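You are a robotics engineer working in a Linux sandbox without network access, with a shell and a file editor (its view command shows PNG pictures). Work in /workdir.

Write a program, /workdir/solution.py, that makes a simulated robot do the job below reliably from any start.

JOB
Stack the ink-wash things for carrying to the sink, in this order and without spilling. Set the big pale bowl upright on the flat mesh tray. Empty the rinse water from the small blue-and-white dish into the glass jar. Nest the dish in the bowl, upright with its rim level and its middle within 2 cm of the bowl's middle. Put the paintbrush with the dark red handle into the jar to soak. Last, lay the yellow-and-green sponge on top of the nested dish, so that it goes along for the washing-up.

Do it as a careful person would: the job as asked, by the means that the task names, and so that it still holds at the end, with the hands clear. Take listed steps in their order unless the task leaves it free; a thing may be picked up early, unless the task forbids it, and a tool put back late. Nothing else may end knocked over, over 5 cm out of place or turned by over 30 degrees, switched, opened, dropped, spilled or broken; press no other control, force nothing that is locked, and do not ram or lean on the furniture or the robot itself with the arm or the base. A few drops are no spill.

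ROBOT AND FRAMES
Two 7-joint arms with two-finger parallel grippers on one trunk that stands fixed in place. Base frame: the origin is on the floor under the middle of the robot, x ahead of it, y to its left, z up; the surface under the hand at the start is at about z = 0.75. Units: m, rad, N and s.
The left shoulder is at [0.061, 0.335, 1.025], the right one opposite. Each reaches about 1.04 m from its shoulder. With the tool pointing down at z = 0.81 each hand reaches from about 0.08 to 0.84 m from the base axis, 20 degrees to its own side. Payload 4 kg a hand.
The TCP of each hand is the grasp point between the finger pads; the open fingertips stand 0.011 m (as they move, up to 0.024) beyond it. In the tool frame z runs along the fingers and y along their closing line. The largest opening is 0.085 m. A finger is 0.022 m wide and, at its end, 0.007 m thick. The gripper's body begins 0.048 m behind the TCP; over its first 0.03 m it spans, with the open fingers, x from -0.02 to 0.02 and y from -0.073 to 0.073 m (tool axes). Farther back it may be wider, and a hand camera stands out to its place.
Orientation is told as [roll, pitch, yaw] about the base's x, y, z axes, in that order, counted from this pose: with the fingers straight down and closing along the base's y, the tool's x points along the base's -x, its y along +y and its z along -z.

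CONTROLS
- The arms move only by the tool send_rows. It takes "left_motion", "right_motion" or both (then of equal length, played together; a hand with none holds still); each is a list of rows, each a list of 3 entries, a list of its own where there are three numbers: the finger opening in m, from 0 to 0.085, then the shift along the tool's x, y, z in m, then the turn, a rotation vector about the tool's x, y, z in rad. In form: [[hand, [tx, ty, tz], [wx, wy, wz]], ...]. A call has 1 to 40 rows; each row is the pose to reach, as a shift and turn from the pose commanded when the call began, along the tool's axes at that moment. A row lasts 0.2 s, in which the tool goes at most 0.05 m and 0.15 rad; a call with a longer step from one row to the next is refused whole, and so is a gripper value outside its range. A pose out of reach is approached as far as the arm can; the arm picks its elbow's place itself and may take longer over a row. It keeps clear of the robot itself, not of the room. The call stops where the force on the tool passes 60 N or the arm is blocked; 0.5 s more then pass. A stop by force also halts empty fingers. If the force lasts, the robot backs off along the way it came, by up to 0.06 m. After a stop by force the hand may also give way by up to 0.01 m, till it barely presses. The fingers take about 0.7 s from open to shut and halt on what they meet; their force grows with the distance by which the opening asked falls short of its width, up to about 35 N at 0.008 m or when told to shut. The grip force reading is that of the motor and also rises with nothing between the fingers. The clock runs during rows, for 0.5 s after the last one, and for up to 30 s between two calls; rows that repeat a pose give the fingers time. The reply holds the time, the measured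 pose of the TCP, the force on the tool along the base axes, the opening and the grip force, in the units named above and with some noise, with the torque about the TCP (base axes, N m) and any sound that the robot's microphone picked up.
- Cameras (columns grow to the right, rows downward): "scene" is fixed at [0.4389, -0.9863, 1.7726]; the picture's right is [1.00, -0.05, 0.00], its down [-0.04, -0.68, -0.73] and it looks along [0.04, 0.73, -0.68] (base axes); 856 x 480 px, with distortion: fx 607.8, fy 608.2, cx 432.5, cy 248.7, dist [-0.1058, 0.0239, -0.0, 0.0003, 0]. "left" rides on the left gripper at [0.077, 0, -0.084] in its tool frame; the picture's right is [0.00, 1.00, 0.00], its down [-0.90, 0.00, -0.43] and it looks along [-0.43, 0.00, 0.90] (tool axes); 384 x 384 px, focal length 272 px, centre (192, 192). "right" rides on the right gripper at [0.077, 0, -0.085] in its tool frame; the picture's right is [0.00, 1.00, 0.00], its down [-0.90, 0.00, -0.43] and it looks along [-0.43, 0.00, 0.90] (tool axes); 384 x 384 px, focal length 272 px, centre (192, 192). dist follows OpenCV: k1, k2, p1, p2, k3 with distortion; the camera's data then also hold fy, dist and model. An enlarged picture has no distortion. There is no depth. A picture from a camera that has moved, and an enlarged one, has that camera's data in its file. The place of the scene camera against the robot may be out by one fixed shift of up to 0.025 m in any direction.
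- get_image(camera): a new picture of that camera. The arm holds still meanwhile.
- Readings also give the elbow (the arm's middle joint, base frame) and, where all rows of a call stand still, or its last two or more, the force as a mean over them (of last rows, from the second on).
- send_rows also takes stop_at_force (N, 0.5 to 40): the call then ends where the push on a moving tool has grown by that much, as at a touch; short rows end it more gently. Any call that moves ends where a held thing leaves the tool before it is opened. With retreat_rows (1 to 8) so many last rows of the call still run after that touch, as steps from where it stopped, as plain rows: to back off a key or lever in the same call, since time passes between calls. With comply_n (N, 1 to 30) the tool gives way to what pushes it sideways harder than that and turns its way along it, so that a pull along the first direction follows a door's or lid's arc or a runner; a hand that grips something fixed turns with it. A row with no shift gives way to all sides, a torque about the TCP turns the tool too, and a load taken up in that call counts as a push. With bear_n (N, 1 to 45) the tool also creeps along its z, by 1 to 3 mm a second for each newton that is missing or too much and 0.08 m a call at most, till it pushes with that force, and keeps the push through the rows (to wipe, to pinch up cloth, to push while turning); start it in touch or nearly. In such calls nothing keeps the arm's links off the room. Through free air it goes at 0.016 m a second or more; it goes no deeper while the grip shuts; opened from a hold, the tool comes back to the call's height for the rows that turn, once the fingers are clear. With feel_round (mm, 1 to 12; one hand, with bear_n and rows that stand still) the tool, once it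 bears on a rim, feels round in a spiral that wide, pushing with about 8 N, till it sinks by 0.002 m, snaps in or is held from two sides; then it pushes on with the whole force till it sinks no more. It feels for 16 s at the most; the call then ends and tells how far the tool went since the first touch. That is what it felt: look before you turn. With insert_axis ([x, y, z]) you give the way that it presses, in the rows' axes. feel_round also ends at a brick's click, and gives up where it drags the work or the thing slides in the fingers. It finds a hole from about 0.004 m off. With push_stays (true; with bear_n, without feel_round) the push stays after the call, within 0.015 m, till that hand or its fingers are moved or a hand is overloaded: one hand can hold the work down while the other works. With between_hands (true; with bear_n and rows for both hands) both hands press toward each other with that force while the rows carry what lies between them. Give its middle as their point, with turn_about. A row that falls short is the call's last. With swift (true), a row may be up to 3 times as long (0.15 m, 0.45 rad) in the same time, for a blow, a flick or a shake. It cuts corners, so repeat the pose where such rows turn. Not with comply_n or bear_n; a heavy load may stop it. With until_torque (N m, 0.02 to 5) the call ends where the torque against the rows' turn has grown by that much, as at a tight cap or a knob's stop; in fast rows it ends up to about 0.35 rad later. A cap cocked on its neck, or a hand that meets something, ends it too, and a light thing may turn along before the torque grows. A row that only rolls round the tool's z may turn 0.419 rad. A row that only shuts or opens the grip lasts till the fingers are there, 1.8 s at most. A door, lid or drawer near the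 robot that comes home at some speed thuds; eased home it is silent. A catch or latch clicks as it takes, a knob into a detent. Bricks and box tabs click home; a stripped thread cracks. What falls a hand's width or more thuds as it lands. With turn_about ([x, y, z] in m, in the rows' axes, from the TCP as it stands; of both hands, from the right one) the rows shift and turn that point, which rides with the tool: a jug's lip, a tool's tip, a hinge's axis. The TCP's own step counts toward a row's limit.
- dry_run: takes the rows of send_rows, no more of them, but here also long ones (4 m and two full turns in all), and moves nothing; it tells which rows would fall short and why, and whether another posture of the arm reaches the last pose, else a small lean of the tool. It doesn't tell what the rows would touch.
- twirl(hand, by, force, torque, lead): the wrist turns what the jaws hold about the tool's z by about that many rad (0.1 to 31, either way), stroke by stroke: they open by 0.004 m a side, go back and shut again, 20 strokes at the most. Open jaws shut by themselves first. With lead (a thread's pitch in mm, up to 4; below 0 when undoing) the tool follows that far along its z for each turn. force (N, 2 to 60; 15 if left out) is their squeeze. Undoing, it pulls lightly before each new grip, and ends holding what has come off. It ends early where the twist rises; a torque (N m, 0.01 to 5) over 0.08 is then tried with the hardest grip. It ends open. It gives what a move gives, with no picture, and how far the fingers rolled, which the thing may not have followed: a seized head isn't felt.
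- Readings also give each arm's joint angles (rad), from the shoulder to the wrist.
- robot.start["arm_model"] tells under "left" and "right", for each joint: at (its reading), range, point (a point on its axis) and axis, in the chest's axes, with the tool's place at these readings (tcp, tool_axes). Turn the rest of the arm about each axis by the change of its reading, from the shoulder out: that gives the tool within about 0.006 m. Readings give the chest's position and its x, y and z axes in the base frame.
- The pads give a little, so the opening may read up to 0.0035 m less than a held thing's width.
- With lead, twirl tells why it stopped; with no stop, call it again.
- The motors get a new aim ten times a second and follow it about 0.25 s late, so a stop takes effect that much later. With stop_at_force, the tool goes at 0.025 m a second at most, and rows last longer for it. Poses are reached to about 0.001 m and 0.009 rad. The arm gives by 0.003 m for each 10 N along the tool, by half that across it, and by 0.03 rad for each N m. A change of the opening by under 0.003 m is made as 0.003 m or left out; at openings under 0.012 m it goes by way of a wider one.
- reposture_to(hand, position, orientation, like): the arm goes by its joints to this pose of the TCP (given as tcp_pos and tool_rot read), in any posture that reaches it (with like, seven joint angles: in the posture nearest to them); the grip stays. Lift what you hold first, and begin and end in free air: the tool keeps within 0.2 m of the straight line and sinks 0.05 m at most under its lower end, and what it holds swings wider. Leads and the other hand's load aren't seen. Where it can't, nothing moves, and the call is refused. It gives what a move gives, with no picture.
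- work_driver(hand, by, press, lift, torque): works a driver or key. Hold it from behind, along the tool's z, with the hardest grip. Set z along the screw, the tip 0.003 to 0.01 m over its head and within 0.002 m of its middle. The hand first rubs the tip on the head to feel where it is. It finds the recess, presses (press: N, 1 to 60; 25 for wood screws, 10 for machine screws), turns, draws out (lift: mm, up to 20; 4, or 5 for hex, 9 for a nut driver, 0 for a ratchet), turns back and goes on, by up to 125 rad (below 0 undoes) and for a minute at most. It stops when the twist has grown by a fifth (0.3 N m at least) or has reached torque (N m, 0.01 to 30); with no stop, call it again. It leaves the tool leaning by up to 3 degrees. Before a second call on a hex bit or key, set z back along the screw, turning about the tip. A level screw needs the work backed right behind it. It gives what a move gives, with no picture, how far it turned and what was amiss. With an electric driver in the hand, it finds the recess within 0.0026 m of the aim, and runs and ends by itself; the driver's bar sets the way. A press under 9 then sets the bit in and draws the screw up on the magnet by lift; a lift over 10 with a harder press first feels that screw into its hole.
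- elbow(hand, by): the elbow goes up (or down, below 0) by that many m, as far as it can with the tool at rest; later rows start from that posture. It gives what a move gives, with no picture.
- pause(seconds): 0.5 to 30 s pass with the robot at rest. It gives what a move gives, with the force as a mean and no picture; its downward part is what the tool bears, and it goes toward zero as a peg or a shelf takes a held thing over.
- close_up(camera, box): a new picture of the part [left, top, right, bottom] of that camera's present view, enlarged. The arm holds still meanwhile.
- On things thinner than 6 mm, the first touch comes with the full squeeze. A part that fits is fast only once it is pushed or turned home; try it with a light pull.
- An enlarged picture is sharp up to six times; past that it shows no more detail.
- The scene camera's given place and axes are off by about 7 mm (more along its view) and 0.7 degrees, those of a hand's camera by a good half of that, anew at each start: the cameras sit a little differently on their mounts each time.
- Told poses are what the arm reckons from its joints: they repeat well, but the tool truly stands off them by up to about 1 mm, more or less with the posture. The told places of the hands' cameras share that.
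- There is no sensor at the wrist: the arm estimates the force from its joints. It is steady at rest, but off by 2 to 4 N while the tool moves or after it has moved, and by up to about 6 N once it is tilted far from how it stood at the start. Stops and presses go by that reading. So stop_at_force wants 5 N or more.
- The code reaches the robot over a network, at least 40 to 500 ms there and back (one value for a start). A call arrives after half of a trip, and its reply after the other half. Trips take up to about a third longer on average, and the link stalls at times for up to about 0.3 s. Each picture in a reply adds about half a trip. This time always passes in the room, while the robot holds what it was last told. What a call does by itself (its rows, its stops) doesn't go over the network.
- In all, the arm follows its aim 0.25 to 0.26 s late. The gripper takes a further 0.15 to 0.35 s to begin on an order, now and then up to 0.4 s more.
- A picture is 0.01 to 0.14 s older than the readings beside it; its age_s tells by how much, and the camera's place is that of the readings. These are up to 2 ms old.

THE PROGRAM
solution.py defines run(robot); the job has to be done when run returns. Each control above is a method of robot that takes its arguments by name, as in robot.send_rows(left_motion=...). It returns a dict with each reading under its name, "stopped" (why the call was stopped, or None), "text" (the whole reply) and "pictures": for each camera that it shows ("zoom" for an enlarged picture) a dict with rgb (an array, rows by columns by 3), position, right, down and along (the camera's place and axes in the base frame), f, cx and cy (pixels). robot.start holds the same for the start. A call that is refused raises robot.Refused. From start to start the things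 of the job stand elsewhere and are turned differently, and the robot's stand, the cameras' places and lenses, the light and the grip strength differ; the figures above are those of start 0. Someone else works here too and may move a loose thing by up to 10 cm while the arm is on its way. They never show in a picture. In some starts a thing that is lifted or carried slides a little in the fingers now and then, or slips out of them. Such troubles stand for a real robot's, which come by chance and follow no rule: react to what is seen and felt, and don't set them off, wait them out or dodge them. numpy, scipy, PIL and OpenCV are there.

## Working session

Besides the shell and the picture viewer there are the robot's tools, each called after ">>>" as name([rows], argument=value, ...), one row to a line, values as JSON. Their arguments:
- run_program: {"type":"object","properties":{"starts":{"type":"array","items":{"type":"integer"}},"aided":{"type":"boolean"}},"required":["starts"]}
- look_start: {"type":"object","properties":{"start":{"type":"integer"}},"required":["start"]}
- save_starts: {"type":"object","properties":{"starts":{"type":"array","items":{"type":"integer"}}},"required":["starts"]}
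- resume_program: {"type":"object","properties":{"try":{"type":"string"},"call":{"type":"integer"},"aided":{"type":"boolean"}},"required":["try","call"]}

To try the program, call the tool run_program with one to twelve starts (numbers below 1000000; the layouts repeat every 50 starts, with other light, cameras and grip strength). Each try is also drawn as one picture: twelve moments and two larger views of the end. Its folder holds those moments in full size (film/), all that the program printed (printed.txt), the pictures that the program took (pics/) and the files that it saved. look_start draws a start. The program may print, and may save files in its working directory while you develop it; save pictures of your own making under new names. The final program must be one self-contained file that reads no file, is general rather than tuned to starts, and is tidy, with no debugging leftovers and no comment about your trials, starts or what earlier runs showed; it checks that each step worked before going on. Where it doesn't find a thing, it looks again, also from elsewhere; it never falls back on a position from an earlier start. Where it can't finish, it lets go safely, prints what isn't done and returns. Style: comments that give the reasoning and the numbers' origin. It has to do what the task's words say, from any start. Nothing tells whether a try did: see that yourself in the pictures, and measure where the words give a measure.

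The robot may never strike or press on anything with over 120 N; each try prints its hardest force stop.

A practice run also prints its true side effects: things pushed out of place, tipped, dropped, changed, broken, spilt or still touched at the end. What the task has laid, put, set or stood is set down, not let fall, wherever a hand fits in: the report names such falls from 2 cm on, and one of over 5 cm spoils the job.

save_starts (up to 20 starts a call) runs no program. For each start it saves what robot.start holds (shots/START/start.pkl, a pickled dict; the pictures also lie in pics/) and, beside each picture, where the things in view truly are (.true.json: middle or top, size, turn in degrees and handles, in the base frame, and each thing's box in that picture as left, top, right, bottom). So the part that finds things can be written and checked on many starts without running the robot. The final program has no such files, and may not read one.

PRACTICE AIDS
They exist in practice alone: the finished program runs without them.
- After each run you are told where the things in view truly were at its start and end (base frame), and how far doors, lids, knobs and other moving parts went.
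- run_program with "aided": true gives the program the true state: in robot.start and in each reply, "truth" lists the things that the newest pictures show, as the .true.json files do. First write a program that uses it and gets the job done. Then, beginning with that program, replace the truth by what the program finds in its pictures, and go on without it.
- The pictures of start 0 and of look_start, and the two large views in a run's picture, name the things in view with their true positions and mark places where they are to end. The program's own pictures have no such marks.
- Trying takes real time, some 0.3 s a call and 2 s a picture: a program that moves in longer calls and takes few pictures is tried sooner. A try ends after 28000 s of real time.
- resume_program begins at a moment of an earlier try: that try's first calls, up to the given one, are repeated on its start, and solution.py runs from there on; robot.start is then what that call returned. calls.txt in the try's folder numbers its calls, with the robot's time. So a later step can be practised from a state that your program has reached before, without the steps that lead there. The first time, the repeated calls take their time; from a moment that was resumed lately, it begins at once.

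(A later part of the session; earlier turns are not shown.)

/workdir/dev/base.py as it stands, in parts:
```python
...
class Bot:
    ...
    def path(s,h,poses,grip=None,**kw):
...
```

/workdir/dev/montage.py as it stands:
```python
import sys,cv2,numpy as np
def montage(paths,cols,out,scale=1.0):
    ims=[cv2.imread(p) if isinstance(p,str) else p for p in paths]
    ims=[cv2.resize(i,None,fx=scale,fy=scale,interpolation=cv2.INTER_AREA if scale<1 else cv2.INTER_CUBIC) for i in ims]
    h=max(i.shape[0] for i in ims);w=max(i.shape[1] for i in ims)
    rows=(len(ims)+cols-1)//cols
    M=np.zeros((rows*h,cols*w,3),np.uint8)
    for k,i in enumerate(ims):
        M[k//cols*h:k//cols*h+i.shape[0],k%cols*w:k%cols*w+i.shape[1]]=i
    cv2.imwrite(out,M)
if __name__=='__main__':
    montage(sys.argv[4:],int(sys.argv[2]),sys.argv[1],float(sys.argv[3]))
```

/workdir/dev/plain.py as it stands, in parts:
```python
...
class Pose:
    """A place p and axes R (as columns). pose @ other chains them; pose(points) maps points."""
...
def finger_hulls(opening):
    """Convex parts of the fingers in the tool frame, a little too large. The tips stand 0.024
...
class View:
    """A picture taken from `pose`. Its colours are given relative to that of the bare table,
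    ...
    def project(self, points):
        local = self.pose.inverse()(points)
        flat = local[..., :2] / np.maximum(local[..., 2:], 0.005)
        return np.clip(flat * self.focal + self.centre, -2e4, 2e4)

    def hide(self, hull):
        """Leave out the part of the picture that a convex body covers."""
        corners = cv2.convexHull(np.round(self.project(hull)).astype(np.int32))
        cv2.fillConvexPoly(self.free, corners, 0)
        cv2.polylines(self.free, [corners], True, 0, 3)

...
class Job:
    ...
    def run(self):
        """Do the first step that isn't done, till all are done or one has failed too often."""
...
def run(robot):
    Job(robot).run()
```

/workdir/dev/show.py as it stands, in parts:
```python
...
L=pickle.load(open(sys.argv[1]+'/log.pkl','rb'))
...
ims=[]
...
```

View /workdir/runs/006_start0/film.png

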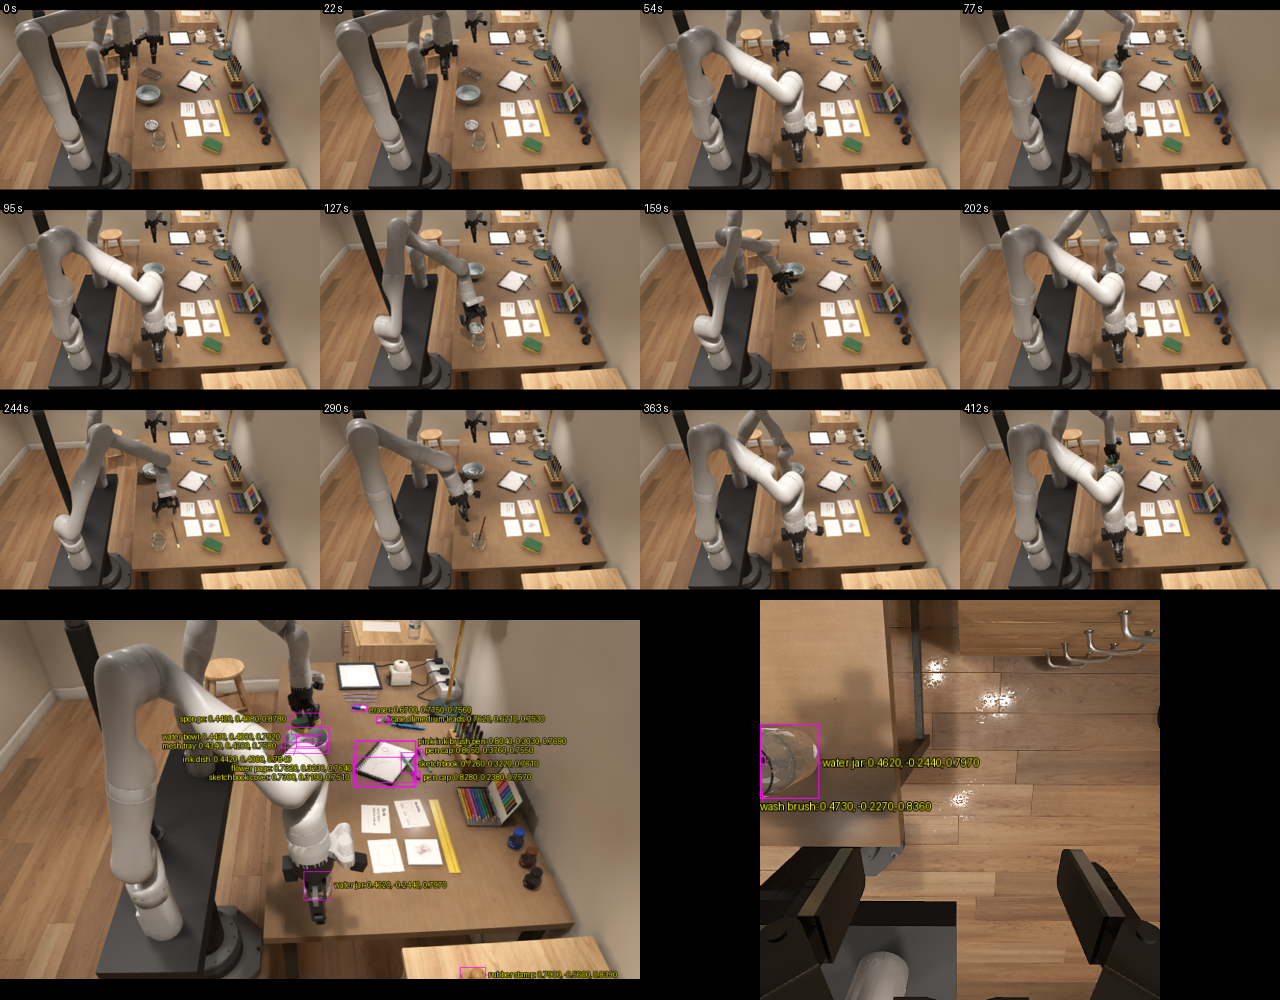

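```bash
cd /workdir && cut -c1-240 runs/006_start0/dev.txt | grep -v chose | sed -n '20,300p' | cut -c1-200 | sed 's/stopped in row \([0-9]*\).*/STOP \1/' | grep -v "send_rows.*op 0.08[45]"
```

```text
[  38.3 c 11]   #5 best brush m0.98 s1.00 [ 0.56  -0.165  0.751] tilt 0.0 err [ 1.8  3.1 -3.1] true tilt 0
[  38.3 c 11]   #5 best brush m0.98 s1.00 [ 0.559 -0.164  0.749] tilt 0.0 err [ 0.6  3.8 -4.8] true tilt 0
[  38.3 c 11]   #5 best sponge m0.37 s0.60 [ 0.639 -0.14   0.78 ] tilt 0.0 err [-111.5  126.4    0.1] true tilt None
[  38.3 c 11]   #5 best sponge m0.93 s1.00 [ 0.752 -0.266  0.779] tilt 0.0 err [ 1.5  0.3 -1. ] true tilt None
[  48.8 c 12]  > locate left tray
[  52.3 c 14]   #6 best tray m1.00 s0.97 [0.432 0.43  0.766] tilt 0.0 err [0.3 1.  0.2] true tilt 0
[  54.3 c 16]   #7 fit tray m1.00 s0.98 [0.433 0.43  0.766] tilt 0.5 err [0.5 0.9 0.3] true tilt 0
[  54.3 c 16]  > take left bowl
[  54.3 c 16]   > locate left bowl
[  57.8 c 18]    #8 best bowl m1.00 s0.99 [0.406 0.157 0.802] tilt 0.0 err [ 0.6 -0.1  1.1] true tilt 0
[  59.7 c 20]    #9 fit bowl m1.00 s0.99 [0.405 0.157 0.801] tilt 0.3 err [ 0.2 -0.1  0.9] true tilt 0
[  62.7 c 21]   send_rows left 11 [0.479 0.114 0.844] J [ 0.26  0.77 -0.38  1.48  0.28  1.15  1.38] op 0.0356 F [0.6, 0.6, -1.0]
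[  62.7 c 22]   #10 confirm bowl m0.99 s0.47 [0.406 0.156 0.801] tilt 0.3 err [ 0.6 -0.8  0.9] true tilt 0
[  67.8 c 23]   send_rows left 21 [0.47  0.118 0.795] J [ 0.27  0.83 -0.36  1.55  0.31  1.02  1.36] op 0.0356 F [-0.3, 1.0, -0.1]
[  69.5 c 24]   send_rows left 3 [0.47  0.118 0.795] J [ 0.27  0.83 -0.36  1.55  0.31  1.02  1.36] op 0.0065 F [-0.5, 1.2, -0.1]
[  71.3 c 25]   send_rows left 6 [0.47  0.117 0.825] J [ 0.26  0.78 -0.38  1.54  0.3   1.07  1.37] op 0.0065 F [0.6, 0.5, -2.9]
[  71.3 c 26]   #11 best bowl m1.00 s0.14 [0.406 0.157 0.83 ] tilt 1.0 err [ 0.7 -0.   0.5] true tilt 1
[  71.3 c 26]  > bring left tray 
[  77.0 c 27]   send_rows left 24 [0.498 0.466 0.832] J [-0.41  0.74 -0.13  1.54  0.05  1.06  1.33] op 0.0065 F [0.5, 0.1, -3.6]
[  77.0 c 28]   #12 best bowl m0.78 s0.25 [0.432 0.43  0.828] tilt 26.2 err [-5.1 10.8 -7.4] true tilt 0
[  77.0 c 28]   #12 confirm tray m1.00 s0.28 [0.432 0.43  0.766] tilt 0.5 err [-0.4  0.9  0.3] true tilt 0
[  77.0 c 28]  > set_down left 
[  81.0 c 29]   send_rows left 16 [0.497 0.468 0.833] J [-0.82  0.8  -0.37  1.6  -0.22  1.01  1.76] op 0.0065 F [-1.2, -0.8, -2.4]
[  82.6 c 30]   send_rows left 9 [0.496 0.468 0.827] J [-0.82  0.81 -0.37  1.6  -0.22  1.    1.77] op 0.0065 F [-1.9, -0.3, -2.7] STOP 5
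[  82.6 c 31]   #13 best bowl m0.87 s0.22 [0.431 0.431 0.814] tilt 12.2 err [ -0.8   2.  -19.5] true tilt 26
[  84.4 c 32]   send_rows left 3 [0.497 0.468 0.827] J [-0.82  0.81 -0.37  1.6  -0.22  1.    1.77] op 0.0348 F [-0.6, -0.6, 0.1]
[  86.2 c 33]   send_rows left 6 [0.494 0.497 0.88 ] J [-0.86  0.75 -0.37  1.5  -0.21  1.16  1.76] op 0.0348 F [-2.0, 0.1, 0.0]
[  86.2 c 33]  > inspect_stack
[  86.2 c 33]   > locate left bowl
[  88.1 c 35]    #14 best bowl m1.00 s1.00 [0.444 0.409 0.818] tilt 0.0 err [0.8 0.8 0.6] true tilt 0
[  90.0 c 37]    #15 fit bowl m1.00 s1.00 [0.443 0.409 0.818] tilt 0.8 err [0.6 0.6 0.5] true tilt 0
[  90.0 c 37]   best nothing
[  90.0 c 37]   #15 fit dish m0.36 s1.00 [0.427 0.432 0.761] tilt 29.8 err [  6.8 544.2 -13.2] true tilt 0
[  90.0 c 37]   #15 fit dish m0.36 s1.00 [0.484 0.419 0.813] tilt 58.4 err [ 48.1 525.6  42.8] true tilt 0
[  90.0 c 37]   #15 fit dish m0.38 s1.00 [0.456 0.41  0.798] tilt 59.9 err [ 20.9 513.8  28.4] true tilt 0
[  90.0 c 37]   #15 best dish m0.38 s1.00 [0.456 0.41  0.798] tilt 59.9 err [ 20.9 513.8  28.4] true tilt 0
[  90.0 c 37] > empty_dish
[  90.0 c 37]  > locate right jar
[  97.6 c 40]   #16 best jar m1.00 s1.00 [ 0.463 -0.245  0.846] tilt 0.0 err [ 1.  -0.7  2.4] true tilt 0
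[  99.5 c 42]   #17 fit jar m1.00 s1.00 [ 0.463 -0.245  0.846] tilt 0.1 err [ 1.2 -0.7  2.2] true tilt 0
[  99.5 c 42]  > take right dish
[  99.5 c 42]   > locate right dish
[ 103.0 c 44]    #18 best dish m1.00 s1.00 [ 0.425 -0.107  0.777] tilt 0.0 err [1.2 0.4 0.9] true tilt 0
[ 105.0 c 46]    #19 fit dish m1.00 s1.00 [ 0.425 -0.106  0.777] tilt 0.9 err [1.4 0.4 0.6] true tilt 0
[ 112.0 c 48]   #20 confirm dish m1.00 s1.00 [ 0.424 -0.107  0.777] tilt 0.9 err [ 0.4 -0.7  0.6] true tilt 0
[ 118.4 c 50]   send_rows right 3 [ 0.424 -0.108  0.774] J [ 1.48  0.95  0.94  1.97 -0.49  0.55 -1.16] op 0.0756 F [0.3, 1.1, 2.6]
[ 120.2 c 51]   send_rows right 6 [ 0.424 -0.107  0.803] J [ 1.51  0.9   1.    1.96 -0.44  0.62 -1.17] op 0.0756 F [2.1, 2.2, -1.4]
[ 120.2 c 52]   #21 best dish m0.92 s0.82 [ 0.424 -0.108  0.789] tilt 2.0 err [ 0.9 -0.  -0.7] true tilt 2
[ 120.2 c 52]  > bring right jar  
[ 126.7 c 53]   send_rows right 28 [ 0.45  -0.222  0.893] J [ 1.37  0.72  1.2   1.97 -0.33  0.8  -1.13] op 0.0756 F [1.6, 1.2, 1.2]
[ 126.7 c 54]   #22 best dish m0.90 s0.82 [ 0.449 -0.221  0.878] tilt 2.3 err [ 0.5  0.1 -1.7] true tilt 3
[ 126.7 c 54]   #22 confirm jar m1.00 s0.47 [ 0.462 -0.245  0.846] tilt 0.1 err [ 0.2 -0.6  2.2] true tilt 0
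[ 126.7 c 55]  dry every row is in reach
[ 132.0 c 56]  send_rows right 22 [ 0.457 -0.233  0.893] J [ 0.73  0.58  0.87  1.82 -0.6   1.13 -0.64] op 0.0756 F [1.4, -1.0, -1.5]
[ 132.0 c 57]  #23 best dish m0.95 s0.81 [ 0.451 -0.226  0.882] tilt 33.6 err [-1.1  0.4 -0.1] true tilt 35
[ 137.0 c 58]  send_rows right 21 [ 0.466 -0.248  0.891] J [ 0.18  0.84  0.64  1.54 -0.82  1.66 -0.32] op 0.0756 F [0.2, -2.4, -1.1]
[ 137.0 c 59]  #24 best dish m0.89 s0.81 [ 0.458 -0.238  0.888] tilt 66.5 err [-0.1  0.   0.4] true tilt 70
[ 142.2 c 60]  send_rows right 22 [ 0.474 -0.263  0.884] J [-0.34  1.21 -0.04  1.19 -0.73  1.94 -0.5 ] op 0.0756 F [1.4, -2.8, -0.9]
[ 142.2 c 61]  #25 best dish m0.89 s0.83 [ 0.466 -0.251  0.89 ] tilt 104.4 err [-1.4  1.4  2.6] true tilt 106
[ 145.0 c 62]  pause right 0 [ 0.474 -0.263  0.884] J [-0.34  1.21 -0.04  1.19 -0.73  1.94 -0.5 ] op 0.0756 F [1.6, -2.8, -1.0]
[ 152.2 c 63]  send_rows right 33 [ 0.45  -0.223  0.894] J [ 0.93  0.46  0.46  1.97  0.33  0.78 -1.8 ] op 0.0745 F [2.7, 0.3, 1.3]
[ 152.2 c 64]  #26 best dish m0.89 s0.81 [ 0.45  -0.224  0.877] tilt 3.4 err [ 0.7 -0.4 -1. ] true tilt 2
[ 152.2 c 64] > nest_dish
[ 152.2 c 64]  > take right dish
[ 152.2 c 64]  > set_aside right 
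[ 158.9 c 65]   send_rows right 27 [0.405 0.158 0.824] J [ 1.3   0.89  0.21  1.34  0.39  0.93 -1.67] op 0.0745 F [2.1, -0.4, 0.4]
[ 158.9 c 66]   #27 best dish m0.89 s0.82 [0.406 0.157 0.807] tilt 1.9 err [ 1.2 -0.7 -1.4] true tilt 1
[ 158.9 c 66]   > set_down right 
[ 160.3 c 67]    send_rows right 3 [0.405 0.157 0.824] J [ 1.28  0.87  0.2   1.36  0.38  0.9  -1.66] op 0.0745 F [0.8, 2.0, 0.2]
[ 163.6 c 68]    send_rows right 17 [0.405 0.158 0.793] J [ 1.29  0.92  0.2   1.38  0.38  0.84 -1.68] op 0.0745 F [-0.4, 1.5, 2.3] STOP 13
[ 163.6 c 69]    #28 best dish m0.94 s0.81 [0.406 0.156 0.777] tilt 2.3 err [ 1.2  0.2 -0.3] true tilt 1
[ 167.4 c 71]  > take left dish
[ 167.4 c 71]   > locate left dish
[ 177.9 c 74]    #29 best dish m0.99 s1.00 [0.405 0.157 0.777] tilt 0.0 err [ 0.4 -0.1  0.8] true tilt 0
[ 180.1 c 76]    #30 fit dish m0.99 s1.00 [0.405 0.157 0.777] tilt 0.5 err [ 0.2 -0.1  0.4] true tilt 0
[ 183.5 c 78]   #31 confirm dish m0.09 s1.00 [0.402 0.158 0.777] tilt 0.5 err [-26.2 -67.    0.3] true tilt 0
[ 183.5 c 78] PRINT Trouble: the dish is no longer where it was
[ 183.5 c 78] > recover 
[ 186.6 c 80] > nest_dish
[ 186.6 c 80]  > take left dish
[ 186.6 c 80]   > locate left dish
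[ 189.4 c 82]    #32 best dish m0.99 s1.00 [0.428 0.225 0.777] tilt 0.0 err [ 0.4 -0.2  0.9] true tilt 0
[ 191.8 c 84]    #33 best dish m0.99 s1.00 [0.428 0.226 0.777] tilt 0.0 err [0.4 0.8 0.5] true tilt 0
[ 193.9 c 86]    #34 fit dish m0.99 s1.00 [0.428 0.226 0.777] tilt 0.9 err [0.3 0.6 0.2] true tilt 0
[ 197.4 c 88]   #35 confirm dish m0.98 s1.00 [0.428 0.225 0.777] tilt 0.9 err [-0.3  0.   0.1] true tilt 0
[ 204.1 c 90]   send_rows left 3 [0.427 0.225 0.773] J [-0.13  0.7  -0.48  2.05  0.45  0.51  1.39] op 0.0753 F [0.3, 0.9, 1.7]
[ 205.9 c 91]   send_rows left 6 [0.427 0.225 0.803] J [-0.17  0.64 -0.53  2.02  0.4   0.6   1.43] op 0.0753 F [0.3, 0.1, -1.8]
[ 205.9 c 92]   #36 best dish m0.94 s0.71 [0.428 0.225 0.799] tilt 1.1 err [-0.   0.4 -1.1] true tilt 1
[ 205.9 c 92]  > bring left bowl 
[ 210.3 c 93]   send_rows left 17 [0.443 0.408 0.862] J [-0.61  0.5  -0.45  1.94  0.16  0.76  1.4 ] op 0.0753 F [0.0, -0.6, -0.9]
[ 210.3 c 94]   #37 best dish m0.85 s0.71 [0.443 0.41  0.86 ] tilt 1.6 err [-0.2  0.3 -0.6] true tilt 1
[ 210.3 c 94]   #37 confirm bowl m0.97 s0.54 [0.443 0.408 0.818] tilt 0.8 err [0.5 0.2 0.5] true tilt 0
[ 210.3 c 94]  > set_down left 
[ 211.7 c 95]   send_rows left 3 [0.443 0.407 0.862] J [-0.56  0.49 -0.43  1.95  0.19  0.74  1.35] op 0.0753 F [-0.6, -0.8, -0.7]
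[ 217.5 c 96]   send_rows left 29 [0.443 0.408 0.799] J [-0.52  0.62 -0.36  2.01  0.26  0.57  1.31] op 0.0753 F [0.5, -0.6, 0.6] STOP 26
[ 217.5 c 97]   #38 best dish m0.96 s0.72 [0.443 0.41  0.795] tilt 2.5 err [ 0.3  1.2 -2.7] true tilt 0
[ 221.1 c 99]  > inspect_stack
[ 221.1 c 99]   > locate left bowl
[ 223.8 c101]    #39 best bowl m1.00 s0.99 [0.444 0.409 0.818] tilt 0.0 err [0.9 1.  0.4] true tilt 0
[ 225.9 c103]    #40 fit bowl m0.99 s0.98 [0.444 0.408 0.818] tilt 0.4 err [0.8 0.7 0.3] true tilt 0
[ 225.9 c103]   best nothing
[ 225.9 c103]   #40 fit dish m0.99 s1.00 [0.443 0.409 0.796] tilt 1.4 err [ 0.7  0.7 -1.2] true tilt 0
[ 225.9 c103]   #40 fit dish m0.37 s1.00 [0.47  0.42  0.796] tilt 18.3 err [24.2  8.8 -0.8] true tilt 0
[ 225.9 c103]   #40 fit dish m0.44 s1.00 [0.432 0.426 0.784] tilt 38.3 err [-18.6  15.7 -10.3] true tilt 0
[ 225.9 c103]   #40 best dish m0.99 s1.00 [0.443 0.409 0.796] tilt 1.4 err [ 0.7  0.7 -1.2] true tilt 0
[ 225.9 c103] > soak_brush
[ 225.9 c103]  > inspect_jar
[ 225.9 c103]   > locate right jar
[ 232.7 c106]    #41 best jar m1.00 s1.00 [ 0.463 -0.245  0.846] tilt 0.0 err [ 1.  -0.9  2.3] true tilt 0
[ 234.6 c108]    #42 fit jar m0.98 s1.00 [ 0.463 -0.245  0.846] tilt 1.7 err [ 2.  -1.7  2.3] true tilt 0
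[ 234.6 c108]   #42 best brush m0.10 s1.00 [ 0.476 -0.232  0.827] tilt 48.3 err [-81.9 -64.3  72.9] true tilt 0
[ 234.6 c108]  > take right brush
[ 234.6 c108]   > locate right brush
[ 241.8 c110]    #43 best brush m0.99 s1.00 [ 0.558 -0.168  0.754] tilt 0.0 err [-0.3 -0.   0. ] true tilt 0
[ 243.8 c112]    #44 fit brush m0.99 s1.00 [ 0.557 -0.168  0.753] tilt 1.1 err [-0.5 -0.3 -1.1] true tilt 0
[ 245.8 c113]   send_rows right 5 [ 0.555 -0.111  0.824] J [ 0.79  0.9   0.52  1.31 -0.21  1.14 -1.78] op 0.03 F [0.8, 0.5, -0.6]
[ 245.8 c114]   #45 confirm brush m0.98 s0.89 [ 0.558 -0.167  0.753] tilt 1.1 err [-0.2  0.6 -1.1] true tilt 0
[ 250.3 c115]   send_rows right 19 [ 0.554 -0.121  0.781] J [ 0.77  0.96  0.5   1.35 -0.23  1.04 -1.76] op 0.03 F [1.7, -0.2, 0.5]
[ 251.9 c116]   send_rows right 3 [ 0.554 -0.121  0.781] J [ 0.77  0.96  0.5   1.35 -0.23  1.04 -1.76] op 0.014 F [1.9, -0.1, 0.5]
[ 253.4 c117]   send_rows right 7 [ 0.554 -0.121  0.778] J [ 0.77  0.96  0.5   1.36 -0.23  1.03 -1.77] op 0.014 F [3.6, 0.3, 0.8] STOP 5
[ 254.6 c118]   send_rows right 3 [ 0.554 -0.121  0.777] J [ 0.77  0.96  0.5   1.36 -0.23  1.03 -1.77] op 0.014 F [3.2, -0.1, 2.7]
[ 256.3 c119]   send_rows right 3 [ 0.555 -0.121  0.777] J [ 0.77  0.96  0.5   1.36 -0.23  1.03 -1.77] op 0.0081 F [3.2, 0.4, 2.6]
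[ 258.1 c120]   send_rows right 6 [ 0.554 -0.121  0.806] J [ 0.78  0.92  0.51  1.34 -0.22  1.09 -1.77] op 0.0081 F [2.4, 2.2, -0.9]
[ 258.1 c121]   #46 best brush m0.98 s0.52 [ 0.558 -0.17   0.781] tilt 4.5 err [-0.3 -1.8 -1.8] true tilt 8
[ 258.1 c121]  > bring right jar 
[ 264.4 c122]   send_rows right 27 [ 0.441 -0.286  1.012] J [-0.08  0.22  0.52  2.12 -1.01  1.23 -0.9 ] op 0.0081 F [1.0, -1.1, -0.3]
[ 264.4 c123]   #47 best brush m1.00 s0.50 [ 0.437 -0.287  0.958] tilt 64.6 err [-1.6  1.3  0.1] true tilt 63
[ 264.4 c123]   #47 confirm jar m0.99 s0.71 [ 0.461 -0.246  0.846] tilt 1.7 err [-0.5 -2.9  2.3] true tilt 0
[ 264.4 c124]  dry every row is in reach
[ 267.0 c125]  send_rows right 8 [ 0.483 -0.211  1.01 ] J [ 0.09  0.24  0.42  2.1  -1.14  1.04 -1.02] op 0.0081 F [-0.5, -3.4, -0.4]
[ 267.0 c126]  #48 best brush m0.99 s0.50 [ 0.48  -0.211  0.956] tilt 64.4 err [-1.5  0.8  0.2] true tilt 63
[ 272.6 c127]  send_rows right 24 [ 0.481 -0.216  0.955] J [ 0.03  0.36  0.4   2.19 -1.29  1.02 -0.77] op 0.0081 F [0.4, -1.5, 0.7]
[ 278.2 c128]  send_rows right 25 [ 0.473 -0.228  0.897] J [-0.03  0.52  0.4   2.26 -1.42  1.05 -0.49] op 0.0081 F [2.5, -0.2, 2.0]
[ 278.2 c129]  #49 best brush m0.86 s0.50 [ 0.473 -0.224  0.858] tilt 54.0 err [ 1.2  5.7 14.9] true tilt 64
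[ 278.2 c129]  #49 confirm jar m0.61 s0.86 [ 0.462 -0.245  0.846] tilt 1.7 err [ 0.5 -2.2  2.3] true tilt 0
[ 280.2 c130]  send_rows right 3 [ 0.473 -0.228  0.897] J [-0.03  0.52  0.4   2.25 -1.41  1.05 -0.5 ] op 0.0297 F [2.0, 0.0, 1.3]
[ 282.0 c131]  send_rows right 6 [ 0.452 -0.268  0.937] J [-0.11  0.41  0.46  2.23 -1.22  1.13 -0.6 ] op 0.0297 F [1.7, -2.3, 1.7]
[ 282.0 c131]  > inspect_jar
[ 282.0 c131]   > locate right jar
[ 289.9 c133]    #50 best jar m0.91 s1.00 [ 0.463 -0.245  0.845] tilt 0.0 err [ 1.1 -1.   2. ] true tilt 0
[ 291.6 c135]    #51 fit jar m0.94 s1.00 [ 0.463 -0.245  0.845] tilt 2.1 err [ 2.  -2.2  1.5] true tilt 0
[ 291.6 c135]   #51 best brush m0.89 s0.97 [ 0.474 -0.228  0.842] tilt 58.7 err [ 1.  -0.5  5.8] true tilt 57
[ 291.6 c135] > lay_sponge
[ 291.6 c135]  > take right sponge
[ 291.6 c135]   > locate right sponge
[ 296.2 c137]    #52 best sponge m0.89 s1.00 [ 0.751 -0.267  0.781] tilt 0.0 err [ 1.3 -1.3  1.3] true tilt None
[ 298.3 c139]    #53 fit sponge m0.90 s1.00 [ 0.751 -0.267  0.781] tilt 1.1 err [ 1.3 -1.2  1.2] true tilt None
[ 301.4 c141]   #54 confirm sponge m1.00 s1.00 [ 0.75  -0.267  0.781] tilt 1.1 err [ 0.6 -1.2  1.2] true tilt None
[ 308.0 c143]   send_rows right 3 [ 0.752 -0.267  0.778] J [ 0.33  1.08  0.44  1.04 -0.3   0.91 -0.59] op 0.0481 F [0.7, 0.0, 0.7]
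[ 309.8 c144]   send_rows right 6 [ 0.751 -0.267  0.806] J [ 0.34  1.04  0.44  1.02 -0.29  0.96 -0.6 ] op 0.0475 F [1.4, 0.8, -1.8]
[ 309.8 c145]   #55 best sponge m1.00 s0.43 [ 0.752 -0.268  0.805] tilt 4.0 err [ 0.3 -1.5  0. ] true tilt None
[ 309.8 c145]  > set_aside right 
[ 318.0 c146]   send_rows right 36 [0.405 0.157 0.812] J [ 1.32  0.84  0.44  1.49 -0.15  0.69 -0.95] op 0.0475 F [2.9, -1.1, 1.0]
[ 318.0 c147]   #56 best sponge m1.00 s0.43 [0.406 0.157 0.811] tilt 0.5 err [ 0.8  0.1 -0.7] true tilt None
[ 318.0 c147]   > set_down right 
[ 319.5 c148]    send_rows right 3 [0.405 0.157 0.812] J [ 1.34  0.84  0.46  1.49 -0.15  0.7  -0.96] op 0.0475 F [0.6, -0.5, 1.7]
[ 323.4 c149]    send_rows right 17 [0.405 0.156 0.776] J [ 1.32  0.89  0.43  1.52 -0.16  0.61 -0.96] op 0.0481 F [1.9, 0.5, 6.6]
[ 323.4 c149] PRINT Trouble: there is nothing under the sponge
[ 323.4 c149] > recover 
[ 327.4 c150]  send_rows right 17 [0.405 0.156 0.887] J [ 1.35  0.73  0.48  1.43 -0.11  0.86 -0.96] op 0.0475 F [2.7, 0.0, -1.6]
[ 327.4 c151]  #57 best sponge m1.00 s0.43 [0.406 0.156 0.887] tilt 0.4 err [ 0.7 -0.  -0.3] true tilt None
[ 327.4 c151] > lay_sponge
[ 327.4 c151]  > take right sponge
[ 327.4 c151]  > set_aside right 
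[ 329.8 c152]   send_rows right 7 [0.405 0.156 0.81 ] J [ 1.34  0.84  0.45  1.5  -0.13  0.68 -0.98] op 0.0475 F [1.8, 0.4, 1.7]
[ 329.8 c153]   #58 best sponge m1.00 s0.43 [0.406 0.156 0.81 ] tilt 0.4 err [ 0.7 -0.2 -0.4] true tilt None
[ 329.8 c153]   > set_down right 
[ 331.2 c154]    send_rows right 3 [0.405 0.156 0.811] J [ 1.33  0.84  0.44  1.49 -0.14  0.69 -0.96] op 0.0475 F [2.0, 0.1, 0.7]
[ 335.1 c155]    send_rows right 17 [0.405 0.157 0.777] J [ 1.32  0.9   0.43  1.5  -0.15  0.62 -0.97] op 0.0481 F [0.6, 0.7, 2.7] STOP 16
[ 335.1 c156]    #59 best sponge m0.92 s0.33 [0.406 0.157 0.78 ] tilt 1.8 err [ 1.  -0.4  0.4] true tilt None
[ 338.9 c158]  > take left sponge
[ 338.9 c158]   > locate left sponge
[ 349.3 c161]    #60 best sponge m0.88 s1.00 [0.405 0.157 0.78 ] tilt 0.0 err [ 0.5  0.6 -0.1] true tilt None
[ 351.3 c163]    #61 fit sponge m0.88 s1.00 [0.404 0.157 0.78 ] tilt 0.6 err [ 0.5  0.4 -0.1] true tilt None
[ 356.4 c165]   #62 confirm sponge m0.99 s1.00 [0.404 0.157 0.78 ] tilt 0.6 err [ 0.   1.2 -0.1] true tilt None
[ 363.1 c167]   send_rows left 3 [0.405 0.156 0.776] J [ 0.41  0.62 -0.07  2.06  0.09  0.45 -0.55] op 0.0481 F [0.0, 0.1, 3.0]
[ 364.9 c168]   send_rows left 6 [0.406 0.157 0.804] J [ 0.4   0.56 -0.09  2.04  0.08  0.53 -0.54] op 0.0475 F [-0.3, 0.6, -1.4]
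[ 364.9 c169]   #63 best sponge m0.80 s0.48 [0.405 0.157 0.804] tilt 3.8 err [-0.9  0.4 -0.6] true tilt None
[ 364.9 c169]  > bring left bowl 
[ 369.8 c170]   send_rows left 20 [0.445 0.408 0.862] J [-0.07  0.42  0.14  2.02 -0.03  0.65 -0.56] op 0.0475 F [1.2, 0.0, -0.6]
[ 369.8 c171]   #64 best sponge m0.89 s0.48 [0.445 0.408 0.862] tilt 0.6 err [-0.6  0.1 -0.7] true tilt None
[ 369.8 c171]   #64 confirm bowl m1.00 s0.57 [0.443 0.409 0.818] tilt 0.4 err [-0.3  0.8  0.3] true tilt 0
[ 369.8 c171]  > set_down left 
[ 371.2 c172]   send_rows left 3 [0.443 0.407 0.862] J [-0.07  0.41  0.14  2.03 -0.03  0.64 -0.57] op 0.0475 F [0.8, -0.3, -0.4]
[ 375.4 c173]   send_rows left 18 [0.443 0.409 0.821] J [-0.1   0.5   0.12  2.08 -0.06  0.51 -0.54] op 0.0481 F [0.6, 0.7, 3.5]
[ 375.4 c173] PRINT Trouble: there is nothing under the sponge
[ 375.4 c173] > recover 
[ 378.1 c174]  send_rows left 11 [0.442 0.409 0.889] J [-0.08  0.36  0.14  2.   -0.03  0.72 -0.56] op 0.0475 F [-0.2, -0.2, -0.4]
[ 378.1 c175]  #65 best sponge m0.84 s0.48 [0.442 0.409 0.889] tilt 1.4 err [-0.6  0.4 -1.1] true tilt None
[ 378.1 c175] > lay_sponge
[ 378.1 c175]  > take left sponge
[ 378.1 c175]  > bring left bowl 
[ 379.9 c176]   send_rows left 4 [0.443 0.408 0.863] J [-0.1   0.4   0.12  2.04 -0.07  0.62 -0.52] op 0.0475 F [0.5, 1.0, -1.3]
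[ 379.9 c177]   #66 best sponge m0.89 s0.48 [0.442 0.409 0.863] tilt 0.4 err [-0.5  1.  -1.1] true tilt None
[ 379.9 c177]   #66 confirm bowl m1.00 s0.57 [0.443 0.409 0.818] tilt 0.4 err [-0.3  0.7  0.3] true tilt 0
[ 379.9 c177]  > set_down left 
[ 381.4 c178]   send_rows left 3 [0.443 0.408 0.863] J [-0.1   0.4   0.12  2.04 -0.07  0.62 -0.52] op 0.0475 F [0.6, 1.0, -1.3]
[ 385.7 c179]   send_rows left 19 [0.442 0.408 0.821] J [-0.11  0.49  0.11  2.08 -0.08  0.5  -0.51] op 0.0481 F [-0.5, 0.1, 1.9]
[ 385.7 c179] PRINT Trouble: there is nothing under the sponge
[ 385.7 c179] > recover 
[ 388.5 c180]  send_rows left 11 [0.443 0.408 0.889] J [-0.09  0.35  0.14  2.   -0.05  0.72 -0.53] op 0.0475 F [0.6, -0.3, -0.6]
[ 388.5 c181]  #67 best sponge m0.84 s0.48 [0.442 0.408 0.889] tilt 1.1 err [-1.4  0.4 -0.9] true tilt None
[ 388.5 c181] > lay_sponge
[ 388.5 c181]  > take left sponge
[ 388.5 c181]  > bring left bowl 
[ 390.2 c182]   send_rows left 4 [0.443 0.409 0.863] J [-0.11  0.4   0.12  2.05 -0.08  0.62 -0.5 ] op 0.0475 F [0.0, -1.4, -0.1]
[ 390.2 c183]   #68 best sponge m0.86 s0.48 [0.442 0.409 0.863] tilt 0.7 err [-0.8  1.1 -1.2] true tilt None
[ 390.2 c183]   #68 confirm bowl m1.00 s0.57 [0.442 0.409 0.818] tilt 0.4 err [-0.6  0.7  0.3] true tilt 0
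[ 390.2 c183]  > set_down left 
[ 391.6 c184]   send_rows left 3 [0.444 0.407 0.863] J [-0.09  0.4   0.13  2.04 -0.07  0.63 -0.53] op 0.0475 F [-0.9, -0.8, -1.5]
[ 395.8 c185]   send_rows left 18 [0.442 0.408 0.821] J [-0.11  0.49  0.11  2.09 -0.09  0.49 -0.5 ] op 0.0481 F [0.8, 1.2, 2.4]
[ 395.8 c185] PRINT Trouble: there is nothing under the sponge
[ 395.8 c185] > recover 
[ 398.6 c186]  send_rows left 11 [0.441 0.408 0.889] J [-0.09  0.35  0.14  2.01 -0.06  0.71 -0.53] op 0.0475 F [-0.2, -0.3, -2.2]
[ 398.6 c187]  #69 best sponge m0.84 s0.48 [0.441 0.409 0.889] tilt 1.0 err [-0.5  0.9 -1.3] true tilt None
[ 398.6 c187] > lay_sponge
[ 398.6 c187]  > take left sponge
[ 398.6 c187]  > bring left bowl 
[ 400.3 c188]   send_rows left 4 [0.443 0.408 0.863] J [-0.1   0.4   0.13  2.05 -0.09  0.61 -0.51] op 0.0475 F [-0.2, 0.6, 0.2]
[ 400.3 c189]   #70 best sponge m0.88 s0.48 [0.443 0.409 0.863] tilt 0.4 err [-1.1  0.7 -0.7] true tilt None
[ 400.3 c189]   #70 confirm bowl m1.00 s0.58 [0.443 0.409 0.818] tilt 0.4 err [-0.5  0.7  0.3] true tilt 0
[ 400.3 c189]  > set_down left 
[ 401.7 c190]   send_rows left 3 [0.444 0.408 0.863] J [-0.1   0.4   0.13  2.04 -0.08  0.63 -0.5 ] op 0.0475 F [0.6, 0.5, -0.4]
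[ 406.1 c191]   send_rows left 19 [0.442 0.408 0.821] J [-0.12  0.49  0.11  2.09 -0.11  0.48 -0.48] op 0.0481 F [0.2, 0.7, 2.6]
[ 406.1 c191] PRINT Trouble: there is nothing under the sponge
[ 406.1 c191] > recover 
[ 408.9 c192]  send_rows left 11 [0.442 0.408 0.889] J [-0.09  0.35  0.14  2.01 -0.07  0.71 -0.51] op 0.0475 F [0.8, 0.6, -1.5]
[ 408.9 c193]  #71 best sponge m0.85 s0.48 [0.441 0.408 0.889] tilt 0.3 err [-1.1  0.1 -0.9] true tilt None
[ 408.9 c193] > set_aside left 
[ 408.9 c193] PRINT Trouble: the left hand cannot get there
[ 408.9 c193] > recover 
[ 410.4 c194]  send_rows left 3 [0.442 0.408 0.89 ] J [-0.09  0.35  0.14  2.01 -0.07  0.71 -0.51] op 0.0475 F [0.5, -0.1, -1.4]
```

```bash
cd /workdir && cat dev/show.py; cat > dev/ov.py <<'EOF'
"""python dev/ov.py run cols scale idx... : pictures of a run with the fits drawn"""
import sys,pickle,numpy as np,cv2
sys.path.insert(0,'/workdir/dev')
import plain as S
def load(run):
    import glob
    p=glob.glob(f'/workdir/runs/{run}*/log.pkl'); assert len(p)==1,p
    return pickle.load(open(p[0],'rb'))
SH={s.name:s for s in (S.BOWL,S.DISH,S.JAR,S.TRAY,S.SPONGE,S.BRUSH,S.PADS)}
def view_of(e,free=False):
    p,R,c=e['view']; v=S.View(e['pic'],S.Pose(p,R),c)
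    if free: v.free=np.unpackbits(e['free']).reshape(384,384)
    else:
        for h in S.finger_hulls(e['opening']): v.hide(S.Pose(*e['tool'])(h))
    return v
def draw(e,scale,fits=True,label=''):
    im=cv2.resize(e['pic']['rgb'][:,:,::-1],None,fx=scale,fy=scale,interpolation=cv2.INTER_CUBIC if scale>1 else cv2.INTER_AREA).copy()
    if 'view' in e and fits:
        v=view_of(e); last={}
        for what,name,m,p,R in e['fits']: last[name]=(what,m,p,R)
        for k,(name,(what,m,p,R)) in enumerate(last.items()):
            col=(0,255,0) if m>.6 else (0,0,255)
            for st in SH[name].outline:
                for q in v.project(S.Pose(p,R)(st.points)): cv2.circle(im,tuple(int(x) for x in (q+.5)*scale),1,col,-1)
            cv2.putText(im,f"{what} {name} {m:.2f}",(4,30+14*k),0,.45,col,1)
    cv2.putText(im,label+e['tag'],(4,14),0,.5,(0,255,255),1)
    return im
def sheet(ims,cols,out='/workdir/dev/m1.png'):
    while len(ims)%cols: ims.append(np.zeros_like(ims[0]))
    cv2.imwrite(out,np.vstack([np.hstack(ims[i:i+cols]) for i in range(0,len(ims),cols)]))
if __name__=='__main__':
    cols,scale=int(sys.argv[1]),float(sys.argv[2]); ims=[]
    for a in sys.argv[3:]:
        if not a.lstrip('-').isdigit(): L=load(a); run=a; continue
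        ims.append(draw(L[abs(int(a))],scale,not a.startswith('-'),run[:3]+'/'+run.split('start')[-1]+' '))
    sheet(ims,cols)
EOF
python dev/ov.py 3 1.3 006_start0 11 12 13 006_start19 11 12 13
```

```text
import sys,pickle,cv2,numpy as np
sys.path.insert(0,'dev')
from montage import montage
L=pickle.load(open(sys.argv[1]+'/log.pkl','rb'))
cam=sys.argv[2]; cols=int(sys.argv[3]); sc=float(sys.argv[4]); tags=sys.argv[5:]
ims=[]
for e in L:
    if (cam=='all' or e['cam']==cam or (cam=='hand' and e['cam']!='scene')) and (not tags or any(e['tag'].startswith(t) for t in tags)):
        im=e['pic']['rgb'][:,:,::-1].copy()
        if e['cam']=='scene': im=im[:,150:-150].copy()
        cv2.putText(im,e['tag'],(5,20),0,0.6,(0,255,0),1); ims.append(im)
montage(ims,cols,'dev/m1.png',sc)
```

View /workdir/dev/m1.png

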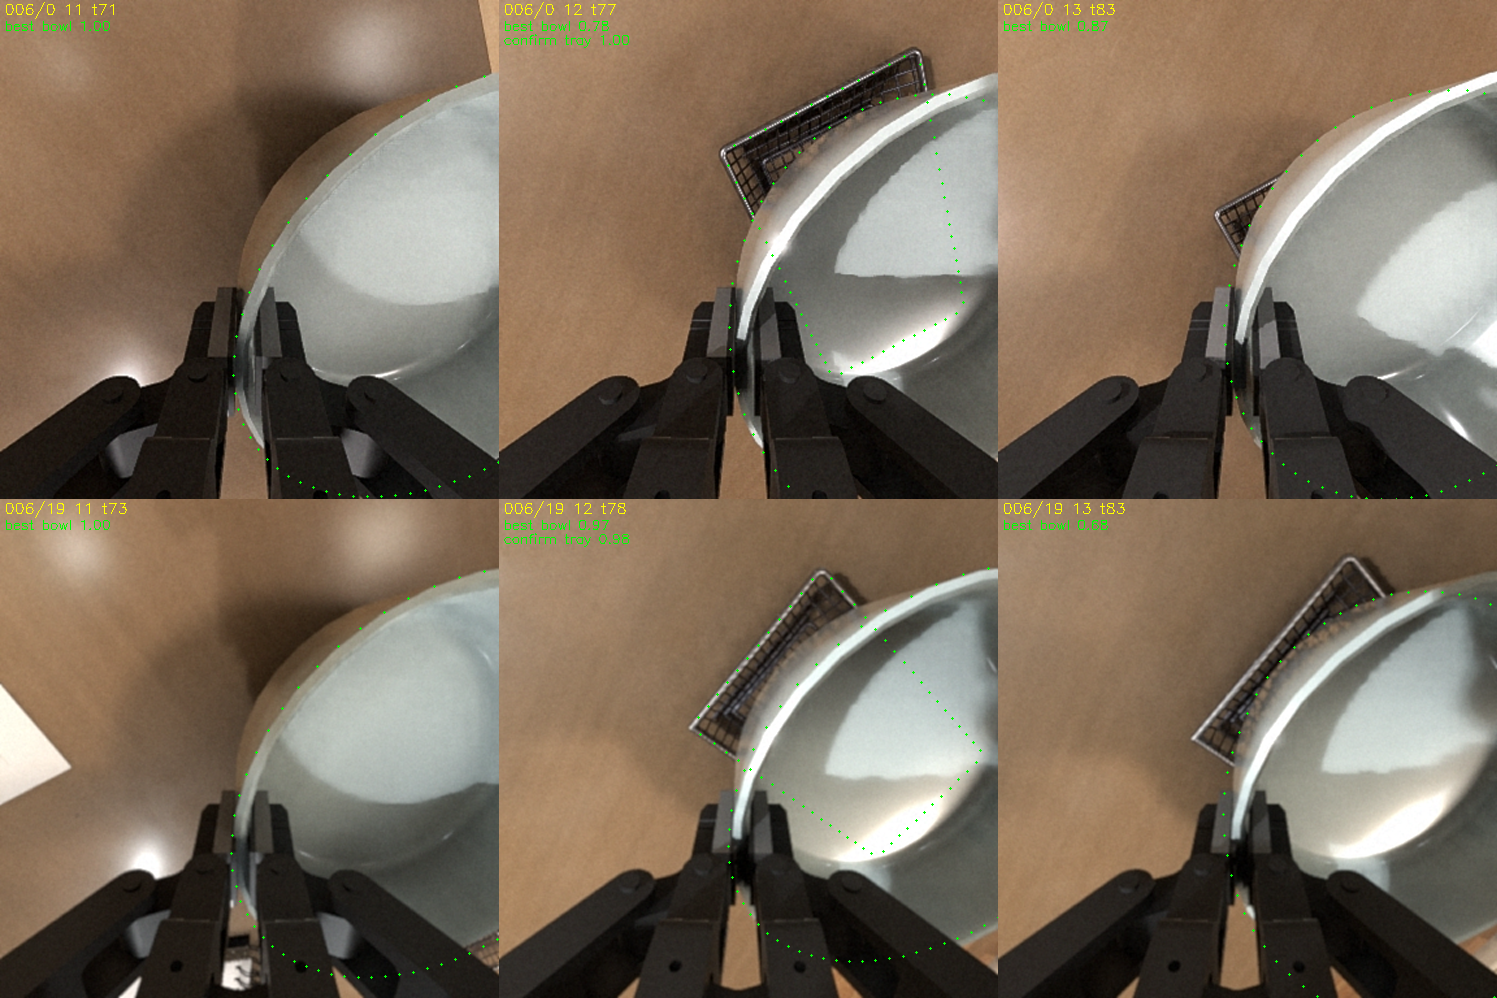

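```bash
cd /workdir && python dev/ov.py 4 1.0 006_start19 30 31 32 34 35 41 42 43 006_start0 21 24 37 38
```

```text
(no output)
```

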